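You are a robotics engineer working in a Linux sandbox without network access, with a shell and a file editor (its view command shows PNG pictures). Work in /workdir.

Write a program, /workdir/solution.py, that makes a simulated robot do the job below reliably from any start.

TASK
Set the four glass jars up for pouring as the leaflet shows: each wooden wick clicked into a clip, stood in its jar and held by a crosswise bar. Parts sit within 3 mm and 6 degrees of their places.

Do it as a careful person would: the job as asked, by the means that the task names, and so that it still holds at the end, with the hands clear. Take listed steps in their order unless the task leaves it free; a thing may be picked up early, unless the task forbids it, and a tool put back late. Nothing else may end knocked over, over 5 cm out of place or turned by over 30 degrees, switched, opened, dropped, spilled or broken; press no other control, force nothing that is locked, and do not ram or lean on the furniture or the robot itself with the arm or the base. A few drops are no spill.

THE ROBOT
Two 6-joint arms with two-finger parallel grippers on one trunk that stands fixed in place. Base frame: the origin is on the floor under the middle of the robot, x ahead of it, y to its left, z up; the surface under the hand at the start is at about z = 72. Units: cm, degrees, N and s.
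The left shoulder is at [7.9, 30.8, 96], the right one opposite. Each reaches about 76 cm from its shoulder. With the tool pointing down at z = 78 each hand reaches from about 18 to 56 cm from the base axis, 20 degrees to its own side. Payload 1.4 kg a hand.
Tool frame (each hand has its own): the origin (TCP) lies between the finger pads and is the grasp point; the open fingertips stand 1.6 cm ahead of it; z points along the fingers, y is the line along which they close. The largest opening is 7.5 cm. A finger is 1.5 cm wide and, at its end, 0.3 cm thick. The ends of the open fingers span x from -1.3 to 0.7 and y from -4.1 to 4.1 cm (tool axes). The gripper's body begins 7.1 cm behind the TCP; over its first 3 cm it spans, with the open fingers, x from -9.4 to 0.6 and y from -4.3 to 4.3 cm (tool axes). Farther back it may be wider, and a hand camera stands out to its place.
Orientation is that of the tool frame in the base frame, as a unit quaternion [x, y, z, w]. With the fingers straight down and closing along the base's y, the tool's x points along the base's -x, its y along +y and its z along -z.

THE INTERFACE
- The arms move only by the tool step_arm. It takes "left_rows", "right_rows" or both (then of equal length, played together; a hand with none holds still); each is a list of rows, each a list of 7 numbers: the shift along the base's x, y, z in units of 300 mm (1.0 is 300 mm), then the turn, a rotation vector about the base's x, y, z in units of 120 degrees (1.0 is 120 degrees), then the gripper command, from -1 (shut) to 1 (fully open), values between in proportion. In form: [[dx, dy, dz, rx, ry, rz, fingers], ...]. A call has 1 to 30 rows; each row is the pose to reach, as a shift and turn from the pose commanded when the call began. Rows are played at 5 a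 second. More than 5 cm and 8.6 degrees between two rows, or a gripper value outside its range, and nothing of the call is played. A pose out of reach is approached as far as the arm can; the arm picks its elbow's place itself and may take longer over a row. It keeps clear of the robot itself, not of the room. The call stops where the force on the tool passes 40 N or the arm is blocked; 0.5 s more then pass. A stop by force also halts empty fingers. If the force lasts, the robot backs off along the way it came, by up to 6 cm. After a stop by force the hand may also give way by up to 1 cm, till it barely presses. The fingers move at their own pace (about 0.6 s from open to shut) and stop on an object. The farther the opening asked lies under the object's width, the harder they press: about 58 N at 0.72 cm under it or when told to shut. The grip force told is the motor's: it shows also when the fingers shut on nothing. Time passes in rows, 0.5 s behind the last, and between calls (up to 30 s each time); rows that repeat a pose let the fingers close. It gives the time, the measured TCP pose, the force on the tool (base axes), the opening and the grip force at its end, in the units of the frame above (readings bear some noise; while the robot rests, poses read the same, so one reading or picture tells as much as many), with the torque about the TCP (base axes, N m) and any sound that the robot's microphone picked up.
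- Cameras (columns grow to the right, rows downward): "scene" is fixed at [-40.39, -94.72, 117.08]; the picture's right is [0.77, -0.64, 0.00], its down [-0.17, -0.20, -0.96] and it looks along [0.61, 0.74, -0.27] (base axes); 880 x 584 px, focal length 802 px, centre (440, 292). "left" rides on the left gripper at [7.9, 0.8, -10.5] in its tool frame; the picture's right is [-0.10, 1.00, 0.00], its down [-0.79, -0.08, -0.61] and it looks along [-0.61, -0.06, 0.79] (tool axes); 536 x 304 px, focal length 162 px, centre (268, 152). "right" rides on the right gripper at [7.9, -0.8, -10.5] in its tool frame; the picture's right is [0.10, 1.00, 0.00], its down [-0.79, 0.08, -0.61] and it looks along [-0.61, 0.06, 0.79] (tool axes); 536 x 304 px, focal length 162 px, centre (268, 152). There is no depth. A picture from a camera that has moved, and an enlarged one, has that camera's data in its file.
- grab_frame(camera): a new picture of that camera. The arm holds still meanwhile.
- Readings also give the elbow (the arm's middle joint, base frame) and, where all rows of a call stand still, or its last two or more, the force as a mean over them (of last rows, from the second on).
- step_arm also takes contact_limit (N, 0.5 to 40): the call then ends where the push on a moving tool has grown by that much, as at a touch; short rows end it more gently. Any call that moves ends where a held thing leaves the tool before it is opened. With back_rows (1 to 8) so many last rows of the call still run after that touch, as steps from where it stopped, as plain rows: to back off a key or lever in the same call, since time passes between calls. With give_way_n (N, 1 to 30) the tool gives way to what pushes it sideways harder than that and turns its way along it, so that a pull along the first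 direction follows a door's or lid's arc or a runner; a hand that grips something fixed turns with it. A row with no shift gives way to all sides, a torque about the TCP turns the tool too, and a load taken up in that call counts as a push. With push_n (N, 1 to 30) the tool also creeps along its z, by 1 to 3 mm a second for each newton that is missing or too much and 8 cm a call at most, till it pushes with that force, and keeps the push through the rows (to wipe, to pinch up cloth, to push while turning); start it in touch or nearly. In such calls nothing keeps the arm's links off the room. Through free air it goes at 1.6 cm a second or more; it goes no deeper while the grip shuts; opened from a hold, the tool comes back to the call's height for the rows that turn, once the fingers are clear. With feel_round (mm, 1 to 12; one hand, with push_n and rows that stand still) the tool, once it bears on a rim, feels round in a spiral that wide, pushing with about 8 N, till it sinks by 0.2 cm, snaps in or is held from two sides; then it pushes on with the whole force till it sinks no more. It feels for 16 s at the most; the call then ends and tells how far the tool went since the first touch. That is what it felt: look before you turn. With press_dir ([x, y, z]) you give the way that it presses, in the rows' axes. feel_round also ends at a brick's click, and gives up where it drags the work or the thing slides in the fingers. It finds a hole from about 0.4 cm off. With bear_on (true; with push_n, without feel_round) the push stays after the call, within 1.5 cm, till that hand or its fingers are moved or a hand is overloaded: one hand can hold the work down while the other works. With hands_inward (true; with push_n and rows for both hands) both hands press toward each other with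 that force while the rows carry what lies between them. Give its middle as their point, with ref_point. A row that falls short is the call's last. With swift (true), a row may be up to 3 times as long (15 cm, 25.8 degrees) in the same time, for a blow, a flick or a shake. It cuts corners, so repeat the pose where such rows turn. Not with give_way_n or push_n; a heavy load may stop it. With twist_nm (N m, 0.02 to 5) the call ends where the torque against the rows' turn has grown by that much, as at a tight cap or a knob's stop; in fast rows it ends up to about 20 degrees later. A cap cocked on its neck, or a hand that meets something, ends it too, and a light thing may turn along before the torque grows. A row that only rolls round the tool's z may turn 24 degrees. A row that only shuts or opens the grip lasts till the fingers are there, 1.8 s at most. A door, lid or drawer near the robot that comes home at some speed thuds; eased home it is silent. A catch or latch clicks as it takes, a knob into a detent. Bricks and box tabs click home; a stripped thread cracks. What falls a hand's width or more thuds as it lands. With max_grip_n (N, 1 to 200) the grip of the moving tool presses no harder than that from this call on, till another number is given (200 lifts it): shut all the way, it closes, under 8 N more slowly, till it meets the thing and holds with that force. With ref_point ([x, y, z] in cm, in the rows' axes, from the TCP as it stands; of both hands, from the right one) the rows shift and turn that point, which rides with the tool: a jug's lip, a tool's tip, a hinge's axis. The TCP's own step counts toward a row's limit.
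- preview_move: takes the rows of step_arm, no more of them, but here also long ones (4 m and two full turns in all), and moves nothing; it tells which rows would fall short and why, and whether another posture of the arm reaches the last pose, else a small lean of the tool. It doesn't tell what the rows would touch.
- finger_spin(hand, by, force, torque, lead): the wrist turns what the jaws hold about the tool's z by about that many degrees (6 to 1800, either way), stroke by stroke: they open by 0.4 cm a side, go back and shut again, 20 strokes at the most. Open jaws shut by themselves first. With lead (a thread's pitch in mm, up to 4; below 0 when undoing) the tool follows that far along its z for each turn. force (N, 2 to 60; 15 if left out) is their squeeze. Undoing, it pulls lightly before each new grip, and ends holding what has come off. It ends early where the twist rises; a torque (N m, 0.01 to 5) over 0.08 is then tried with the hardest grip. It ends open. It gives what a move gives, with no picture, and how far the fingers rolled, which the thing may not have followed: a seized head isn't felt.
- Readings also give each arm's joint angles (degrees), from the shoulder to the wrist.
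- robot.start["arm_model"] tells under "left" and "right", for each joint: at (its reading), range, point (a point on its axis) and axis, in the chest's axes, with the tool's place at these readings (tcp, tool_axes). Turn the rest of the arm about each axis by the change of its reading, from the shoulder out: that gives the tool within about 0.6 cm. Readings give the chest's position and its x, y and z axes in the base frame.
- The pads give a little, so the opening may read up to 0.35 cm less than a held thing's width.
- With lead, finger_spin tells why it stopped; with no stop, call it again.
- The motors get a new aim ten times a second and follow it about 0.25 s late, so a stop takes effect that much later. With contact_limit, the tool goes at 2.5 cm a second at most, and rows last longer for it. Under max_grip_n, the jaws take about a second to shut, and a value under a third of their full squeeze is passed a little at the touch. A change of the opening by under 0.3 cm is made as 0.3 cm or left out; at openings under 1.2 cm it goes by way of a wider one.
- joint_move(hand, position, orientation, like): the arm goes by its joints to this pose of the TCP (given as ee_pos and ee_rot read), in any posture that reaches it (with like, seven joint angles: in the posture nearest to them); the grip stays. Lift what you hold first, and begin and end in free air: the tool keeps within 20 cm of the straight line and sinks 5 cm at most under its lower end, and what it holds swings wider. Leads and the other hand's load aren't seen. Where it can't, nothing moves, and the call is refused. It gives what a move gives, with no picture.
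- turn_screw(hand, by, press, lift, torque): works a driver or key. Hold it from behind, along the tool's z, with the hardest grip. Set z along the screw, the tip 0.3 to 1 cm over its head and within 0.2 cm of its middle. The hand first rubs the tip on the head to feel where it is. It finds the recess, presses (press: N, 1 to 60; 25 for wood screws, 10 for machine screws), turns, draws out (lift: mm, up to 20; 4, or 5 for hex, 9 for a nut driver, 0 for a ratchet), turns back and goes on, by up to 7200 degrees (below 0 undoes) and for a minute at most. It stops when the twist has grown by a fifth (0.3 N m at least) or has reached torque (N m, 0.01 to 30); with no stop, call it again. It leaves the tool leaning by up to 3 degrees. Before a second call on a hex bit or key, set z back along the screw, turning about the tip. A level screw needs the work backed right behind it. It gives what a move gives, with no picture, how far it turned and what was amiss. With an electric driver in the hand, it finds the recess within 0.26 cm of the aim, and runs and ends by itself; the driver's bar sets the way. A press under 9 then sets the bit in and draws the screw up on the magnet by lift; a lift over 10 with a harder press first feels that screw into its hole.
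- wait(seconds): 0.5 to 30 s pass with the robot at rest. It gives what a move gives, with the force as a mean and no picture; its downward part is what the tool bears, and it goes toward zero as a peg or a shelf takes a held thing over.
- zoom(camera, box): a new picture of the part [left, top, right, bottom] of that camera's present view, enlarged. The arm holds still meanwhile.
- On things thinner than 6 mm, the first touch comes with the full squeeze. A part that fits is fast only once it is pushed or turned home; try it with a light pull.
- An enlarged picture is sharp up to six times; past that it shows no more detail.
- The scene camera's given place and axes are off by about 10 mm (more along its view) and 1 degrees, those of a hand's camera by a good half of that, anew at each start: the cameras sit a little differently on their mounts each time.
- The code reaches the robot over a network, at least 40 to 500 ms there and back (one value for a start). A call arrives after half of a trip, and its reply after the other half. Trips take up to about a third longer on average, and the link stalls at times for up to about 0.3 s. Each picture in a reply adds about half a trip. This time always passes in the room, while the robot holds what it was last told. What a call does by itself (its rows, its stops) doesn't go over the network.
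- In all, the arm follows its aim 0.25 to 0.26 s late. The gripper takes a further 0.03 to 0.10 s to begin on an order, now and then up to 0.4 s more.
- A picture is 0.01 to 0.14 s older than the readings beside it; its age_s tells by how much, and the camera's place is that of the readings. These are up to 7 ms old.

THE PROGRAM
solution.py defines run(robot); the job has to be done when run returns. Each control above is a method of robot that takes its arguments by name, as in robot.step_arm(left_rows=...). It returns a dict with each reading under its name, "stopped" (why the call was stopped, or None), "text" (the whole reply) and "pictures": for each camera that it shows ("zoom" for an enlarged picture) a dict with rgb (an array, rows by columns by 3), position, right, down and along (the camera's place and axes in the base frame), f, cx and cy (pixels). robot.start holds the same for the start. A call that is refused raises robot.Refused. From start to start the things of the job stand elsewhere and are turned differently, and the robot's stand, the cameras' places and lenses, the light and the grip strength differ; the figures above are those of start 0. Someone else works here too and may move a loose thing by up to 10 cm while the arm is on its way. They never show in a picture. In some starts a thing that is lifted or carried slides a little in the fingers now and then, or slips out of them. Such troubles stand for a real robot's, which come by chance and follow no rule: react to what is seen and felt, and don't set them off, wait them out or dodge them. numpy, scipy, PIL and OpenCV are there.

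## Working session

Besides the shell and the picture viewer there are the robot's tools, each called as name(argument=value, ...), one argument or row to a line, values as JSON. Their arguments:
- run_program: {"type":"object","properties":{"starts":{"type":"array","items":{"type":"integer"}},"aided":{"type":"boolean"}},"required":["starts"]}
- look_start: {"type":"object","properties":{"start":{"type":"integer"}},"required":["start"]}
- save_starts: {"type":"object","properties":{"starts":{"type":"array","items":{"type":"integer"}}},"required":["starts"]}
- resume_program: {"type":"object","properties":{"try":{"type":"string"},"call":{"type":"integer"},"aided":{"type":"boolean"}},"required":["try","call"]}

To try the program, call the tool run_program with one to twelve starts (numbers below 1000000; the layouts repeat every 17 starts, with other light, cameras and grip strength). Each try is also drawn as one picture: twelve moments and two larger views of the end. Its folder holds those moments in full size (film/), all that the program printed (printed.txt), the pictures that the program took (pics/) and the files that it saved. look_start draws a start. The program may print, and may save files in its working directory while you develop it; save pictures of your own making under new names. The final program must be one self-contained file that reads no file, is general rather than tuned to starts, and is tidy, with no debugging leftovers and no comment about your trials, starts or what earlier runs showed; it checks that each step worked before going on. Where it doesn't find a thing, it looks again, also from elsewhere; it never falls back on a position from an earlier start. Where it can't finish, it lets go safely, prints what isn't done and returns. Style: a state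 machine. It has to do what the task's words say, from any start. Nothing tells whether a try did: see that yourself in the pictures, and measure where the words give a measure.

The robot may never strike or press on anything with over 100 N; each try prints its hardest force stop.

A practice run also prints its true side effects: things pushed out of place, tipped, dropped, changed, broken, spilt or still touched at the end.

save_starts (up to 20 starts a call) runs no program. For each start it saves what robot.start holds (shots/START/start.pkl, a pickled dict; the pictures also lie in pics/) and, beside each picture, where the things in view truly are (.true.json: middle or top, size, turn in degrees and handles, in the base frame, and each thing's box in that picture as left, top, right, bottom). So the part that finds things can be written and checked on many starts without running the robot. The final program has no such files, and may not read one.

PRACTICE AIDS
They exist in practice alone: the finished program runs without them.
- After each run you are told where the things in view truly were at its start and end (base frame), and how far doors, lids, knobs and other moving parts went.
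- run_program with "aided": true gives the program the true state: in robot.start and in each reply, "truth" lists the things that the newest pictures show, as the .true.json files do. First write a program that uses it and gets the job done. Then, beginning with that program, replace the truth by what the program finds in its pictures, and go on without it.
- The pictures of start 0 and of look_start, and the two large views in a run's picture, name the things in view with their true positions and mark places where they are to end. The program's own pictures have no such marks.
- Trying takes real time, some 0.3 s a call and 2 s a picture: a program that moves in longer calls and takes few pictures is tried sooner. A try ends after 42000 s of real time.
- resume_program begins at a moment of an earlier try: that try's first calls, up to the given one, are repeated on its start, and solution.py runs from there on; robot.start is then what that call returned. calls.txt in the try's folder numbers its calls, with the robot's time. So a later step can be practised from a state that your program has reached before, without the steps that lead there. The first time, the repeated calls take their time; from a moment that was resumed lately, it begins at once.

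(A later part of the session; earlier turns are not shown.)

```bash
cd /workdir && cat build.sh && ls src runs && cat src/geo.py src/arm.py
```

```text
#!/bin/bash
cd /workdir; : > solution.py; for p in "$@"; do cat src/$p.py >> solution.py; done; python3 -m py_compile solution.py
runs:
002_start1
003_start7
004_start7
005_start11
005_start7
006_start7
007_start7
008_start7
009_start1
011_start0
011_start1
011_start10
011_start12
011_start15
011_start6
012_start7
013_start3
013_start7
014_start0
014_start7
015_start13
016_start13
016_start3
016_start7

src:
arm.py
dbg.py
geo.py
hand.py
models.py
shape.py
t_hyst.py
t_ident.py
t_kin.py
t_move.py
t_pics.py
t_pics2.py
t_snap.py
t_survey.py
t_wick.py
view.py
import math
import cv2
import numpy as np
from scipy import ndimage
from scipy.spatial import ConvexHull
from scipy.spatial.transform import Rotation

X, Y, Z = np.eye(3)


def unit(v):
    v = np.asarray(v, float)
    return v / max(np.linalg.norm(v), 1e-12)


def rot(vector):
    """Rotation matrix of a rotation vector (radians)."""
    return cv2.Rodrigues(np.asarray(vector, float))[0]


def rot_vector(matrix):
    return Rotation.from_matrix(matrix).as_rotvec()


def turn(axis, degrees):
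    return rot(np.asarray(axis, float) * math.radians(degrees))


def pose(rotation=None, place=(0, 0, 0)):
    result = np.eye(4)
    if rotation is not None:
        result[:3, :3] = rotation
    result[:3, 3] = place
    return result


def shift(x, y, z):
    return pose(None, (x, y, z))


def inverse(t):
    return pose(t[:3, :3].T, -t[:3, :3].T @ t[:3, 3])


def apply(t, points):
    return np.asarray(points, float) @ t[:3, :3].T + t[:3, 3]


def gap(a, b):
    """Shift (cm) and turn (radians) from pose a to pose b, in the outer axes."""
    return np.r_[b[:3, 3] - a[:3, 3], rot_vector(b[:3, :3] @ a[:3, :3].T)]


def moved(t, step):
    return pose(rot(step[3:]) @ t[:3, :3], t[:3, 3] + step[:3])


def heading(t):
    return math.degrees(math.atan2(t[1, 0], t[0, 0]))


def wrap(angle, period=360.0):
    return (angle + period / 2) % period - period / 2


DOWN = np.diag([-1.0, 1.0, -1.0])


def tool_axes(yaw=0.0, lean=0.0):
    """Fingers down, leaning outward by lean about their closing line, then turned by yaw."""
    return turn(Z, yaw) @ turn(Y, -lean) @ DOWN


class Chain:
    """Kinematics of one arm, in the base frame; angles in radians."""
    USED = [0, 1, 3, 4, 5, 6]

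    def __init__(self, start, side):
        model = start["arm_model"][side]
        chest = pose(np.array(start["chest axes"], float).T, start["chest position"])
        self.home = np.radians(model["at"])[self.USED]
        self.limits = np.radians(model["range"])[self.USED]
        self.points = apply(chest, np.array(model["point"])[self.USED])
        self.axes = np.array([unit(chest[:3, :3] @ model["axis"][i]) for i in self.USED])
        axes = Rotation.from_matrix(np.array(model["tool_axes"]).T).as_matrix()
        self.tool = chest @ pose(axes, model["tcp"])
        self.tool[:3, :3] = Rotation.from_matrix(self.tool[:3, :3]).as_matrix()

    def state(self, q):
        """Tool pose, Jacobian and the joints' places at the angles q."""
        r, p = np.eye(3), np.zeros(3)
        axes, points = np.empty((6, 3)), np.empty((6, 3))
        for i in range(6):
            axes[i], points[i] = r @ self.axes[i], r @ self.points[i] + p
            r = r @ rot(self.axes[i] * (q[i] - self.home[i]))
            p = points[i] - r @ self.points[i]
        tool = pose(r, p) @ self.tool
        return tool, np.vstack([np.cross(axes, tool[:3, 3] - points).T, axes.T]), points

    def forward(self, q):
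        return self.state(q)[0]

    def solve(self, goal, q):
        """Joint angles near q for the goal pose, and what is left over (cm)."""
        q = np.array(q, float)
        weight = np.array([1, 1, 1, 20, 20, 20.0])
        for _ in range(40):
            tool, jacobian, _ = self.state(q)
            error = gap(tool, goal) * weight
            left = np.linalg.norm(error)
            if left < 1e-4:
                break
            j = jacobian * weight[:, None]
            step = np.linalg.solve(j.T @ j + np.eye(6) * min(left, 4.0), j.T @ error)
            step *= min(1.0, 0.4 / max(np.abs(step).max(), 1e-9))
            q = np.clip(q + step, self.limits[:, 0], self.limits[:, 1])
            if np.abs(step).max() < 1e-5:
                break
        return q, left


class Arm:
    """One arm. Its soft joints stick, so every move is led by the joints' friction."""
    LEADS = np.radians([[0.38, 0.8, 0.8, 0.5, 0.8, 0.75], [-0.36, -1.9, -0.75, -0.95, -0.7, -0.76]])
    STIFFNESS = np.array([80.0, 80.0, 80.0, 40.0, 10.0, 10.0])
    LEAST = np.radians([0.03, 0.05, 0.05, 0.05, 0.05, 0.1])
    FULL = 7.5

    def __init__(self, robot, side):
        self.robot, self.side = robot, side
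        self.chain = Chain(robot.start, side)
        self.leads = self.LEADS.copy()
        self.read(robot.start)
        self.aim_q = self.q.copy()
        self.opening, self.heard = self.FULL, ""

    def read(self, reply):
        side = self.side
        seen = pose(Rotation.from_quat(reply[side + "_ee_rot"]).as_matrix(), reply[side + "_ee_pos"])
        q = np.radians(reply[side + "_joint angles"])[Chain.USED]
        tool, jacobian, _ = self.chain.state(q)
        weight = np.array([1 / 0.012] * 3 + [1 / 0.0008] * 3)
        a = np.vstack([jacobian * weight[:, None], np.eye(6) / 0.0006])
        self.q = q + np.linalg.lstsq(a, np.r_[gap(tool, seen) * weight, np.zeros(6)], rcond=None)[0]
        self.tool = self.chain.forward(self.q)
        self.width = reply[side + "_width"]
        self.force = np.array(reply.get(side + "_mean force", reply[side + "_contact_force"]), float)
        self.reply = reply

    def play(self, aims, openings=None, **options):
        """Play a list of joint aims, one a row. False if the robot stopped on the way."""
        if openings is None:
            openings = [self.opening] * len(aims)
        steps, last_q, last = [], self.aim_q, self.chain.forward(self.aim_q)
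        for q, opening in zip(aims, openings):
            step = gap(last, self.chain.forward(q))
            parts = int(max(np.linalg.norm(step[:3]) / 4.4, np.linalg.norm(step[3:]) / 0.13)) + 1
            for part in range(1, parts + 1):
                between = last_q + (q - last_q) * part / parts
                last = self.chain.forward(between)
                steps.append((between, last, opening))
            last_q = q
        self.heard = ""
        for first in range(0, len(steps), 30):
            origin, rows = self.chain.forward(self.aim_q), []
            for q, goal, opening in steps[first:first + 30]:
                step = gap(origin, goal)
                grip = np.clip(2 * opening / self.FULL - 1, -1, 1)
                rows.append([float(v) for v in np.r_[step[:3] / 30, np.degrees(step[3:]) / 120, grip]])
            reply = self.robot.step_arm(**{self.side + "_rows": rows}, **options)
            self.read(reply)
            self.heard += reply["text"]
            self.aim_q, self.opening = q, opening
            if reply["stopped"]:
                self.aim_q = self.q.copy()
                return False
        return True

    def line(self, goals, speed):
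        """Joint angles, one set a row, along straight lines through the goals."""
        path, q, start = [], self.q, self.tool
        for goal in goals:
            step = gap(start, goal)
            length = max(np.linalg.norm(step[:3]), np.linalg.norm(step[3:]) * 22)
            count = max(2, math.ceil(length / speed * 5 * 1.3))
            for i in range(1, count + 1):
                s = i / count
                s = 0.5 * s + 0.5 * s * s * (3 - 2 * s)
                q = self.chain.solve(moved(start, step * s), q)[0]
                path.append(q)
            start = goal
        return path

    def lead(self, push):
        """How far the aims must lie off the joints to move them that way; 0 leaves a joint slack."""
        return self.leads.mean(0) + push * (self.leads[0] - self.leads[1]) / 2

    def learn(self, push, miss):
        for row, way in zip(self.leads, (1, -1)):
            row -= np.clip(miss, -0.008, 0.008) * np.where(push == way, 0.45, 0.1 * np.abs(push))
        self.leads = np.clip(self.leads, self.LEADS - 0.02, self.LEADS + 0.02)

    def follow(self, path, opening=None, free=True, **options):
        """Lead the sticking joints along a path and leave them slack at its end; learn from free moves."""
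        path = np.array([self.q] + list(path))
        push, aims, mark = np.zeros(6), [], path[0].copy()
        for i in range(1, len(path)):
            ahead = path[min(i + 1, len(path) - 1)] - mark
            going = np.abs(ahead) > self.LEAST
            push = np.where(going, np.sign(ahead), push)
            mark = np.where(going, path[i], mark)
            if i == 1:
                aims.append(path[0] + self.lead(0.8 * push))
            aims.append(path[i] + self.lead(push))
        aims += [aims[-1], path[-1] + self.lead(0)]
        done = self.play(aims, None if opening is None else [opening] * len(aims), **options)
        self.miss = self.q - path[-1]  #D
        if done and free:
            self.learn(push, self.q - path[-1])
        return done

    def motions(self, point):
        """How a point that rides with the tool moves with each joint."""
        tool, jacobian, _ = self.chain.state(self.q)
        return jacobian[:3] + np.cross(jacobian[3:].T, tool[:3, :3] @ point).T

    def bear(self, q, point, forces):
        """Press a point of the tool down, with one force a row. Only the shoulder is led; the rest stick."""
        each = -self.motions(point)[2] / 100 / self.STIFFNESS
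        return self.play([q + each * force + self.lead(np.eye(6)[1]) for force in forces])

    def relax(self):
        return self.play([self.q + self.lead(0)] * 2)

    def grip(self, opening, rows=4, **options):
        return self.play([self.aim_q] * rows, [opening] * rows, **options)
```

```bash
cd /workdir && cat src/view.py src/shape.py
```

```text
class View:
    """A picture with its camera, whose axes are right, down and along."""

    def __init__(self, picture, eye=None):
        self.rgb = np.asarray(picture["rgb"])
        axes = np.array([picture["right"], picture["down"], picture["along"]], float).T
        self.told = pose(Rotation.from_matrix(axes).as_matrix(), picture["position"])
        self.eye = self.told if eye is None else eye
        self.f, self.centre = picture["f"], np.array([picture["cx"], picture["cy"]], float) - 0.5
        self.size = np.array(self.rgb.shape[1::-1])
        self.tone = np.log(self.rgb.astype(np.float32) + 24)
        self.hidden = np.zeros(self.rgb.shape[:2], np.uint8)
        self.blurs = {}

    def project(self, points):
        local = (np.asarray(points, float) - self.eye[:3, 3]) @ self.eye[:3, :3]
        return local[..., :2] / np.maximum(local[..., 2:], 1e-3) * self.f + self.centre

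    def rays(self, pixels):
        flat = (np.asarray(pixels, float) - self.centre) / self.f
        return np.concatenate([flat, np.ones(flat.shape[:-1] + (1,))], -1) @ self.eye[:3, :3].T

    def on_level(self, pixels, height):
        rays = self.rays(pixels)
        return self.eye[:3, 3] + rays * (height - self.eye[2, 3]) / np.minimum(rays[..., 2:], -1e-3)

    def scale(self, point):
        """Pixels per centimetre at a point."""
        return self.f / np.maximum((np.asarray(point) - self.eye[:3, 3]) @ self.eye[:3, 2], 1.0)

    def shows(self, pixels, margin=3):
        inside = np.all((pixels >= margin) & (pixels <= self.size - 1 - margin), -1)
        at = np.clip(pixels, 0, self.size - 1).round().astype(int)
        return inside & (self.hidden[at[..., 1], at[..., 0]] == 0)

    def hide(self, corners, margin=0.1):
        """Leave out what a convex body covers."""
        corners = corners[(corners - self.eye[:3, 3]) @ self.eye[:3, 2] > 0.5]
        if len(corners) > 2:
            hull = cv2.convexHull(np.clip(self.project(corners), -9999, 9999).round().astype(np.int32))
            cv2.fillConvexPoly(self.hidden, hull, 1)
            cv2.polylines(self.hidden, [hull], True, 1, 1 + 2 * round(margin * float(self.scale(corners.mean(0)))))

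    def soft(self, blur):
        if blur not in self.blurs:
            self.blurs[blur] = cv2.GaussianBlur(self.tone, (0, 0), blur)
        return self.blurs[blur]


def sample(image, pixels):
    """The image's values at an array of pixels."""
    flat = np.asarray(pixels, np.float32).reshape(-1, 2)
    count = len(flat)
    flat = np.concatenate([flat, np.zeros((-count % 512, 2), np.float32)]).reshape(-1, 512, 2)
    values = cv2.remap(image, flat, None, cv2.INTER_LINEAR, borderMode=cv2.BORDER_REPLICATE)
    return values.reshape((-1,) + image.shape[2:])[:count].reshape(np.shape(pixels)[:-1] + image.shape[2:])


class Shape:
    """Points along the edges of a thing, and the convex blocks that hide them."""

    def __init__(self, step, cell=0.1, middle=(0, 0, 0)):
        self.step, self.cell, self.middle = step, cell, np.array(middle, float)
        self.blocks, self.corners = [], np.zeros((0, 3))
        self.points, self.tangents = np.zeros((0, 3)), np.zeros((0, 3))

    def add(self, points, tangents):
        self.points = np.vstack([self.points, points])
        self.tangents = np.vstack([self.tangents, np.broadcast_to(tangents, np.shape(points))])

    def edge(self, a, b, step=None):
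        self.add(*segment(a, b, step or self.step))

    def loop(self, corners, step=None):
        for a, b in zip(corners, np.roll(corners, -1, 0)):
            self.edge(a, b, step)

    def block(self, corners):
        self.blocks.append(np.unique(ConvexHull(corners).equations.round(6), axis=0))
        self.corners = np.vstack([self.corners, corners])

    def clear(self, points, eye):
        """Which points no block hides from the eye."""
        seen = np.ones(len(points), bool)
        way = eye - points
        way /= np.linalg.norm(way, axis=1, keepdims=True)
        for planes in self.blocks:
            depth = points @ planes[:, :3].T + planes[:, 3] + 0.004
            slope = way @ planes[:, :3].T
            slope = np.where(np.abs(slope) < 1e-9, 1e-9, slope)
            cross = -depth / slope
            enter = np.where(slope < 0, cross, 0).max(1)
            seen &= np.maximum(enter, 0) >= np.where(slope > 0, cross, 1e9).min(1)
        return seen

    def outline(self, eye):
        seen = self.clear(self.points, eye)
        return self.points[seen], self.tangents[seen]


def segment(a, b, step):
    a, b = np.asarray(a, float), np.asarray(b, float)
    count = max(1, round(np.linalg.norm(b - a) / step))
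    return a + np.outer((np.arange(count) + 0.5) / count, b - a), np.tile(unit(b - a), (count, 1))


def circle(x, y, z, radius, count):
    angles = (np.arange(count) + 0.5) * 2 * np.pi / count
    c, s = np.cos(angles), np.sin(angles)
    return np.c_[x + radius * c, y + radius * s, np.full(count, z)], np.c_[-s, c, 0 * c]


def rectangle(x0, x1, y0, y1, z):
    return np.array([(x0, y0, z), (x1, y0, z), (x1, y1, z), (x0, y1, z)], float)


def cuboid(x0, x1, y0, y1, z0, z1):
    return np.vstack([rectangle(x0, x1, y0, y1, z0), rectangle(x0, x1, y0, y1, z1)])


def traces(view, shape, place):
    """The edge points that a view shows of a thing: own points, pixels and normals."""
    points, tangents = shape.outline(apply(inverse(place), view.eye[:3, 3]))
    world = apply(place, points)
    pixels = view.project(world)
    along = view.project(apply(place, points + 0.01 * tangents)) - pixels
    length = np.linalg.norm(along, axis=1)
    keep = view.shows(pixels) & (length > 0.002 * view.scale(world))
    along = along[keep] / length[keep, None]
    return points[keep], pixels[keep], np.c_[-along[:, 1], along[:, 0]]


def edges_near(view, pixels, normals, reach, blur):
    """For each pixel the steps in colour along its normal: offsets and strengths."""
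    offsets = np.arange(-math.ceil(reach) - 2, math.ceil(reach) + 2.5, 0.5)
    along = np.c_[normals[:, 1], -normals[:, 0]]
    spots = pixels[:, None] + offsets[None, :, None] * normals[:, None]
    profile = sum(sample(view.soft(blur), spots + k * along[:, None]) for k in (-2, -1, 0, 1, 2)) / 5
    slope = np.linalg.norm(profile[:, 2:] - profile[:, :-2], axis=2) * view.shows(spots[:, 1:-1], 1)
    left, middle, right = slope[:, :-2], slope[:, 1:-1], slope[:, 2:]
    peak = (middle > left) & (middle >= right) & (left > 0) & (right > 0)
    fine = 0.25 * (left - right) / np.minimum(left - 2 * middle + right, -1e-9)
    strength = np.where(peak, middle * blur, 0)
    best = np.argsort(-strength, 1)[:, :4]
    return np.take_along_axis(offsets[2:-2] + fine * peak, best, 1), np.take_along_axis(strength, best, 1)


class Fit:
    """A thing's pose as fitted to pictures, the share of its edges that were seen, and its scatter."""

    def __init__(self, place, score=0.0, count=0, scatter=None):
        self.place, self.score, self.count, self.scatter = place, score, count, scatter


def track(views, shape, guess, spread, reaches=(8, 4, 2), start=None):
    """Fit a shape's edges to the views. spread: how far guess may be off (3 cm, 3 degrees; outer axes)."""
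    prior = np.diag(1 / (np.asarray(spread, float) * np.r_[1, 1, 1, np.radians([1, 1, 1])]) ** 2)
    place = guess if start is None else start
    for reach in reaches:
        found = []
        for view in views:
            points, pixels, normals = traces(view, shape, place)
            if len(points):
                offsets, strengths = edges_near(view, pixels, normals, reach, 0.8 if reach < 6 else 1.2)
                found.append((view, points, pixels, normals, offsets, strengths / (strengths + 0.03)))
        if sum(len(f[1]) for f in found) < 8:
            return Fit(place)
        for width in np.geomspace(reach * 0.6, max(reach * 0.25, 0.6), 5):
            matrix, vector, votes = prior.copy(), prior @ gap(place, guess), []
            for view, points, pixels, normals, offsets, strengths in found:
                world = apply(place, points)
                misses = offsets - np.sum((view.project(world) - pixels) * normals, 1)[:, None]
                weights = strengths ** 2 * np.exp(-0.5 * (misses / width) ** 2)
                best = weights.argmax(1)[:, None]
                miss, weight = (np.take_along_axis(a, best, 1)[:, 0] for a in (misses, weights))
                local = (world - view.eye[:3, 3]) @ view.eye[:3, :3]
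                pull = np.c_[normals, -np.sum(normals * local[:, :2], 1) / local[:, 2]] * view.f / local[:, 2:]
                pull = pull @ view.eye[:3, :3].T
                rows = np.c_[pull, np.cross(world - place[:3, 3], pull)]
                trust = weight / (1.5 + width) ** 2
                matrix += rows.T @ (rows * trust[:, None])
                vector += rows.T @ (trust * miss)
                votes.append(np.max(strengths * np.exp(-0.5 * (misses / 0.9) ** 2), 1))
            place = moved(place, np.linalg.solve(matrix, vector))
    votes = np.concatenate(votes)
    return Fit(place, votes.mean(), len(votes), np.linalg.inv(matrix))


def sweep(view, shape, guess, level, half, yaws, cell, count):
    """Places within half of guess, turned by yaws, where the picture's edges match the shape's."""
    kernels = []
    for yaw in yaws:
        place = pose(turn(Z, yaw) @ guess[:3, :3], guess[:3, 3])
        points, tangents = shape.outline(apply(inverse(place), view.eye[:3, 3]))
        ends = [apply(place, p) - view.eye[:3, 3] for p in (points, points + 0.01 * tangents)]
        a, b = (view.eye[:2, 3] + e[:, :2] * (level - view.eye[2, 3]) / e[:, 2:] for e in ends)
        angle = 2 * np.arctan2(*(b - a).T[::-1])
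        kernels.append((place, np.round((a - guess[:2, 3]) / cell).astype(int), -np.c_[np.cos(angle), np.sin(angle)]))
    size = max(np.abs(k[1]).max() for k in kernels)
    span = np.ceil(np.broadcast_to(half, 2) / cell).astype(int)
    xs, ys = (guess[i, 3] + cell * np.arange(-span[i] - size, span[i] + size + 1) for i in (0, 1))
    pixels = view.project(np.stack(np.broadcast_arrays(xs[None, :], ys[:, None], level), -1))
    blur = max(0.6, round(0.5 * cell * float(view.scale(guess[:3, 3])), 1))
    flat = sample(view.soft(blur), pixels)
    gx, gy = (cv2.Sobel(flat, cv2.CV_32F, *order) / 8 for order in ((1, 0), (0, 1)))
    power = np.sum(gx * gx + gy * gy, 2)
    field = np.dstack([np.sum(gx * gx - gy * gy, 2), np.sum(2 * gx * gy, 2)]) / (power + 0.04 ** 2)[..., None]
    field = cv2.GaussianBlur((field * view.shows(pixels, 2)[..., None]).astype(np.float32), (0, 0), 0.7)
    scores = []
    for _, cells, weights in kernels:
        kernel = np.zeros((2 * size + 1, 2 * size + 1, 2), np.float32)
        np.add.at(kernel, (cells[:, 1] + size, cells[:, 0] + size), weights / len(cells))
        scores.append(cv2.matchTemplate(field, kernel, cv2.TM_CCORR))
    scores = np.array(scores)
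    peaks = np.argwhere(scores == ndimage.maximum_filter(scores, (3, 5, 5)))
    peaks = peaks[np.argsort(-scores[tuple(peaks.T)])[:count]]
    return [Fit(shift((i - span[0]) * cell, (j - span[1]) * cell, 0) @ kernels[k][0], scores[k, j, i])
            for k, j, i in peaks]


def locate(views, shape, guess, spread, half, yaws=(0,), count=4):
    """The best fit of a shape near guess."""
    view = views[0]
    scale = float(view.scale(guess[:3, 3]))
    cell = max(shape.cell, 1.2 / scale)
    level = apply(guess, shape.middle)[2]
    reach = float(np.clip(2.5 * cell * scale, 4, 14))
    fits = []
    for rough in sweep(view, shape, guess, level, half, yaws, cell, count):
        fits.append(track(views, shape, rough.place, spread, (reach, 0.5 * reach + 1, 2)))
    return max(fits, key=lambda fit: fit.score)
```

```bash
cd /workdir && cat src/models.py src/hand.py src/dbg.py
```

```text
TABLE = 72.0
MAT = 0.8


class Jig(Shape):
    """The board, x along its row of pockets."""
    POCKETS = 8.2 * np.array([-1.5, -0.5, 0.5, 1.5])
    TOP, FLOOR = 2.8, 1.1

    def __init__(self, filled=()):
        super().__init__(0.8, 0.25, (0, 0, self.TOP))
        self.loop(rectangle(-17.2, 17.2, -5, 5, self.TOP))
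        self.loop(rectangle(-17.2, 17.2, -5, 5, 0.3))
        self.block(cuboid(-17.2, 17.2, -5, 5, 0.3, 2.7))
        for k, x in enumerate(self.POCKETS):
            self.add(*circle(x, 0, 2.7, 2.84, 40))
            if k in filled:
                self.add(*circle(x, 0, self.FLOOR + Jar.HEIGHT, Jar.RADIUS, 40))
        self.floors = [(x, *circle(x, 0, self.FLOOR, 2.78, 30)) for k, x in enumerate(self.POCKETS) if k not in filled]

    def outline(self, eye):
        parts = [super().outline(eye)]
        for x, points, tangents in self.floors:
            mouth = points + (eye - points) * (self.TOP - self.FLOOR) / (eye[2] - self.FLOOR)
            seen = np.hypot(mouth[:, 0] - x, mouth[:, 1]) < 2.74
            parts.append((points[seen], tangents[seen]))
        return np.vstack([p[0] for p in parts]), np.vstack([p[1] for p in parts])


class Kit(Shape):
    """The mat with the wick rack on its far edge; the origin lies under the rack's middle."""
    SLOTS = np.array([8.1, 2.7, -2.7, -8.1])
    NEAR, FAR, SIDE, TOP = -19.55, 1.5, 11.14, 3.25

    def __init__(self):
        super().__init__(0.7, 0.25, (0, 0, MAT))
        for z in (MAT, self.TOP):
            self.loop(rectangle(-1.62, 1.62, -10.82, 10.82, z))
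        self.block(cuboid(-1.62, 1.62, -10.82, 10.82, MAT, self.TOP))
        for y in (-10.82, -5.4, 0, 5.4, 10.82):
            self.edge((-1.62, y, MAT), (-1.62, y, self.TOP), 0.5)
            if abs(y) < 6:
                self.edge((-1.62, y, self.TOP), (1.62, y, self.TOP), 0.5)
        for z in (0.1, 0.7):
            self.loop(rectangle(self.NEAR, self.FAR, -self.SIDE, self.SIDE, z))
        self.block(cuboid(self.NEAR, self.FAR, -self.SIDE, self.SIDE, 0.1, 0.7))


class Jar(Shape):
    RADIUS, HEIGHT, FLOOR = 2.8, 6.8, 0.65

    def __init__(self):
        super().__init__(0.3, 0.14, (0, 0, self.HEIGHT))
        for z, radius in ((self.HEIGHT, self.RADIUS), (self.HEIGHT, 2.505), (self.FLOOR, 2.49), (0.0, 2.71)):
            self.add(*circle(0, 0, z, radius, 48))
        self.corners = np.vstack([circle(0, 0, z, 2.9, 12)[0] for z in (0, self.HEIGHT)])

    def outline(self, eye):
        points, tangents = [self.points], [self.tangents]
        toward = math.atan2(eye[1], eye[0])
        aside = math.acos(min(1.0, self.RADIUS / max(np.hypot(*eye[:2]), 1e-6)))
        for angle in (toward - aside, toward + aside) if aside > 0.3 else ():
            x, y = self.RADIUS * math.cos(angle), self.RADIUS * math.sin(angle)
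            side = segment((x, y, 0.3), (x, y, 6.6), 0.35)
            points.append(side[0])
            tangents.append(side[1])
        return np.vstack(points), np.vstack(tangents)


class Wick(Shape):
    """The wooden strip, upright, its width along x."""
    LENGTH, HALF, THIN = 9.5, 0.65, 0.06

    def __init__(self, low=0.0):
        super().__init__(0.2, 0.05, (0, 0, 5))
        self.strip(0.0, low)

    def strip(self, base, low):
        top = base + self.LENGTH
        corners = rectangle(-self.HALF, self.HALF, -self.THIN, self.THIN, base + low)
        for x, y, z in corners:
            self.edge((x, y, z), (x, y, top), 0.25)
        self.loop(rectangle(-self.HALF, self.HALF, -self.THIN, self.THIN, top), 0.12)
        if not low:
            self.loop(corners, 0.12)
        self.block(cuboid(-self.HALF, self.HALF, -self.THIN, self.THIN, base, top))


class Clip(Shape):
    """A plate with two fins that flare at the top; the slit runs along x."""
    BASE, TOP = 0.1, 1.325

    def __init__(self):
        super().__init__(0.15, 0.06, (0, 0, 0.3))
        self.loop(rectangle(-1.1, 1.1, -0.9, 0.9, self.BASE), 0.1)
        self.block(cuboid(-1.1, 1.1, -0.9, 0.9, 0, self.BASE))
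        section = [(0.064, 0), (0.064, 0.626), (0.29, 1.225), (0.427, 1.217), (0.192, 0.796), (0.192, 0)]
        for side in (-1, 1):
            ends = [np.array([(x, side * y, self.BASE + z) for y, z in section]) for x in (-0.758, 0.758)]
            self.block(np.vstack([end[[0, 1, 4, 5]] for end in ends]))
            self.block(np.vstack([end[1:5] for end in ends]))
            for a, b in zip(*ends):
                self.edge(a, b)
            for end in ends:
                self.loop(end)


class Stalk(Clip):
    """A wick that is clicked into its clip."""

    def __init__(self):
        super().__init__()
        self.LENGTH, self.HALF, self.THIN = Wick.LENGTH, Wick.HALF, Wick.THIN
        Wick.strip(self, self.BASE, 0.7)


class Bar(Shape):
    """A slab with a slot, on two feet; its length runs along x."""
    SLAB, TOP = 0.7, 1.6

    def __init__(self):
        super().__init__(0.25, 0.1, (0, 0, self.TOP))
        self.loop(rectangle(-3.8, 3.8, -1.1, 1.1, self.TOP))
        self.loop(rectangle(-0.783, 0.783, -0.129, 0.129, self.TOP), 0.13)
        self.loop(rectangle(-1.12, 1.12, -0.5, 0.5, self.SLAB))
        self.block(cuboid(-3.8, 3.8, -1.1, 1.1, self.SLAB, self.TOP))
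        foot = [(3.8, self.TOP), (3.8, 0), (2.99, 0), (2.72, 0.35), (2.72, self.SLAB)]
        for y in (-1.1, 1.1):
            self.edge((-2.72, y, self.SLAB), (2.72, y, self.SLAB))
        for side in (-1, 1):
            faces = [np.array([(side * x, y, z) for x, z in foot]) for y in (-1.1, 1.1)]
            self.block(np.vstack(faces))
            for face in faces:
                for a, b in zip(face, face[1:]):
                    self.edge(a, b)
            for i in (1, 2):
                self.edge(faces[0][i], faces[1][i])


class Fingers(Shape):
    """The fingers' outlines as their own camera sees them, in the tool frame less an origin."""

    def __init__(self, width, origin):
        super().__init__(0.12)
        outer = [(0.65, 0.22, 1.46), (0.65, 0.29, 1.16), (0.65, 0.70, -1.19), (0.65, 2.44, -5.34)]
        inner = [(-0.57, 0, 1.46), (-1.33, 0, 0.66), (-1.73, 0, 0.16), (-2.42, 0, -0.84), (-4.0, 0, -3.34)]
        tip = [(0.65, 0.03, 1.59), (0.65, 0.15, 1.59)]
        for side in (-1, 1):
            for line, step in ((outer, None), (inner, None), (tip, 0.02)):
                points = np.array([(x, side * (y + width / 2), z) for x, y, z in line]) - origin
                    self.edge(a, b, step)


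def gripper_blocks(width):
    """The convex parts of a gripper, in its tool frame."""
    sections = [(1.62, -0.6, 0.25), (0.66, -1.4, 0.42), (-1.19, -2.7, 0.75), (-5.34, -5.4, 2.5), (-7.1, -6.6, 3.0)]
    blocks = [cuboid(-9.4, 0.65, -4.8, 4.8, -10.5, -7.0)]
    for side in (-1, 1):
        rings = [rectangle(x, 0.66, side * width / 2, side * (width / 2 + thick), z) for z, x, thick in sections]
        blocks += [np.vstack(pair) for pair in zip(rings, rings[1:])]
    return blocks


JAR, WICK, CLIP, STALK, BAR, KIT = Jar(), Wick(), Clip(), Stalk(), Bar(), Kit()


class Hand(Arm):
    """An arm with its camera. Its poses are the readings, set level by what the camera sees."""

    def __init__(self, robot, side):
        super().__init__(robot, side)
        self.wide = View(robot.start["pictures"][side])
        self.told_mount = inverse(self.tool) @ self.wide.told
        self.mount = self.told_mount
        self.fix = np.zeros(6)
        self.held = None

    @property
    def place(self):
        return moved(self.tool, self.fix)

    def look(self, points=None, margin=1.0, masked=True):
        """A picture, enlarged so that it just holds the points."""
        if points is None:
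            picture = self.robot.grab_frame(camera=self.side)["pictures"][self.side]
        else:
            self.wide.eye, size = self.place @ self.mount, self.wide.size
            pixels = self.wide.project(points).reshape(-1, 2)
            pad = margin * float(self.wide.scale(np.reshape(points, (-1, 3)).mean(0)))
            low, high = np.clip(pixels.min(0) - pad, 0, size), np.clip(pixels.max(0) + pad, 0, size)
            half = size / 2 * np.clip(np.max((high - low) / size), 1 / 6, 1)
            middle = np.clip((low + high) / 2, half, size - half)
            box = [float(v) for v in np.r_[middle - half, middle + half]]
            picture = self.robot.zoom(camera=self.side, box=box)["pictures"]["zoom"]
        view = View(picture)
        view.eye = self.place @ self.mount
        if masked:
            for block in gripper_blocks(self.width):
                view.hide(apply(self.place, block))
        return view

    def calibrate(self):
        """Find how the camera sits on the hand from the outlines of the open fingers."""
        origin = self.told_mount[:3, 3]
        shape, pivot = Fingers(self.width, origin), pose(None, origin)
        views = [self.look(apply(self.place, shape.points + origin), 1.0, masked=False)]
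        for side in (-1, 1):
            tip = apply(self.place, (-0.5, side * self.width / 2, 0.0))
            views.append(self.look(tip, 3.2, masked=False))
        for view in views:
            view.eye = self.told_mount
        spread = (0.7, 0.7, 0.7, 0.7, 0.7, 0.7)
        fits = [track(views[:1], shape, pivot, spread, (12,), shift(x, y, 0) @ pivot)
                for x in np.arange(-1, 1.1, 0.5) for y in np.arange(-1.5, 1.6, 0.5)]
        fits = sorted(fits, key=lambda fit: -fit.score)[:4]
        fits = [track(views[:1], shape, pivot, spread, (8, 4, 2), fit.place) for fit in fits]
        fit = track(views, shape, pivot, spread, (4, 2, 2), max(fits, key=lambda fit: fit.score).place)
        if fit.score > 0.4:
            self.mount = pivot @ inverse(fit.place) @ self.told_mount
        return fit

    def level(self, seen, height, views=()):
        """A thing seen at this pose stands upright at this height: mend the hand's pose. Gives the thing's."""
        before = self.place
        tilt = np.cross(seen[:3, 2], Z)
        after = pose(rot(tilt) @ before[:3, :3], before[:3, 3])
        after[2, 3] += height - (after @ inverse(before) @ seen)[2, 3]
        self.fix = gap(self.tool, after)
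        change = after @ inverse(before)
        for view in views:
            view.eye = change @ view.eye
        return change @ seen

    def go(self, *goals, speed=16.0, **options):
        return self.follow(self.line([moved(goal, -self.fix) for goal in goals], speed), **options)

    def landing(self, point, target):
        """How far beside the target a point of the tool comes down if the shoulder alone lowers it; and that angle."""
        arc = self.motions(point)[:, 1]
        way = apply(self.place, point) - target
        angle = -way[2] / arc[2]
        return (way + arc * angle)[:2], angle

    def trim(self, point, target, within=0.06, tries=5, landing=True):
        """Bring a point of the tool over the target by the base joint and the wrist, which move finest."""
        extra = np.zeros(6)
        for _ in range(tries):
            motions = self.motions(point)
            error = self.landing(point, target)[0] if landing else (apply(self.place, point) - target)[:2]
            if np.linalg.norm(error) < within:
                return True
            flat = motions[:2] - np.outer(motions[:2, 1], motions[2]) / motions[2, 1] * landing
            step = np.zeros(6)
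            step[[0, 3]] = -np.linalg.solve(flat[:, [0, 3]], error)
            step *= np.abs(step) * np.linalg.norm(flat, axis=0) > 0.55 * within
            push, start = np.sign(step), self.q
            extra *= extra * push > 0
            aim = start + step + self.lead(push) + extra
            self.play([start + self.lead(0.8 * push), aim, aim, start + step + self.lead(0)])
            extra += 0.7 * np.clip(start + step - self.q, -0.003, 0.003) * np.abs(push)
            note('  trim', error, np.degrees(step), np.degrees(self.q - start))  #D
        return False

    def land(self, point, target, force=2.0):
        """Lower a point of the tool onto the target by the shoulder alone."""
        start, step = self.q, np.eye(6)[1] * max(self.landing(point, target)[1], 0.0)
        count = 2 + int(step[1] / 0.006)
        lead = self.lead(np.eye(6)[1])
        each = -self.motions(point)[2] / 100 / self.STIFFNESS * np.eye(6)[1]
        aims = [start + lead + (step + each * force) * i / count for i in range(count + 1)]
        return self.play(aims + aims[-1:])

import pickle
np.set_printoptions(precision=2,suppress=True,linewidth=200)
class DBG:
    n=0; calls=0; robot=None; f=None; clock=0
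def deg(g): return np.r_[g[:3],np.degrees(g[3:])]
def pz(t): return np.r_[t[:3,3],np.degrees(np.cross(Z,t[:3,2])[:2]),heading(t)]
def note(*a):
    if DBG.f is None: DBG.f=open('dbg.txt','w')
    print('[%d c%d]'%(DBG.n,DBG.calls),*[round(float(x),2) if isinstance(x,(float,np.floating)) else x for x in a],file=DBG.f,flush=True)
def pack(view): return dict(rgb=view.rgb,eye=view.eye,f=view.f,centre=view.centre,hidden=view.hidden,told=view.told)
def show(name,view,*items,keep=True):
    DBG.n+=1; im=view.rgb[:,:,::-1].copy()
    for (shape,place),col in zip(items,[(0,255,0),(255,255,0),(0,255,255),(255,0,255)]*9):
        for u in traces(view,shape,place)[1]: cv2.circle(im,tuple(int(round(x*16)) for x in u),8,col,-1,cv2.LINE_AA,4)
    cv2.putText(im,'%d %s'%(DBG.n,name),(4,298),0,0.5,(0,255,255),1)
    cv2.imwrite('d%03d.jpg'%DBG.n,im,[1,90])
    if keep:
        d=pack(view); d['rgb']=cv2.imencode('.png',view.rgb)[1]; d['hidden']=cv2.imencode('.png',view.hidden)[1]
        with open('views.pkl','ab') as f: pickle.dump((DBG.n,name,d,[(type(s).__name__,p) for s,p in items]),f)
class Spy:
    def __init__(s,robot): s.r=robot; s.start=robot.start; s.Refused=robot.Refused; s.calls=0; s.truth=robot.start.get('truth')
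    def __getattr__(s,name):
        def call(**k):
            o=getattr(s.r,name)(**k); s.calls+=1; DBG.clock=o.get('clock',DBG.clock); DBG.calls=s.calls
            if o.get('truth'): s.truth=o['truth']
            odd=[l[:200] for l in o['text'].split('\n') if l.strip() and not l.startswith(('clock','left_','right_','chest','left joints','right joints'))]
            if o['stopped'] or (odd and name not in ('zoom','grab_frame')) or [l for l in odd if 'sound' in l or 'hear' in l]: note('REPLY',name,o['stopped'],odd,[k for k in o if not k.startswith(('clock','left_','right_','chest','text','stopped','pictures','truth'))])
            return o
        return call
```

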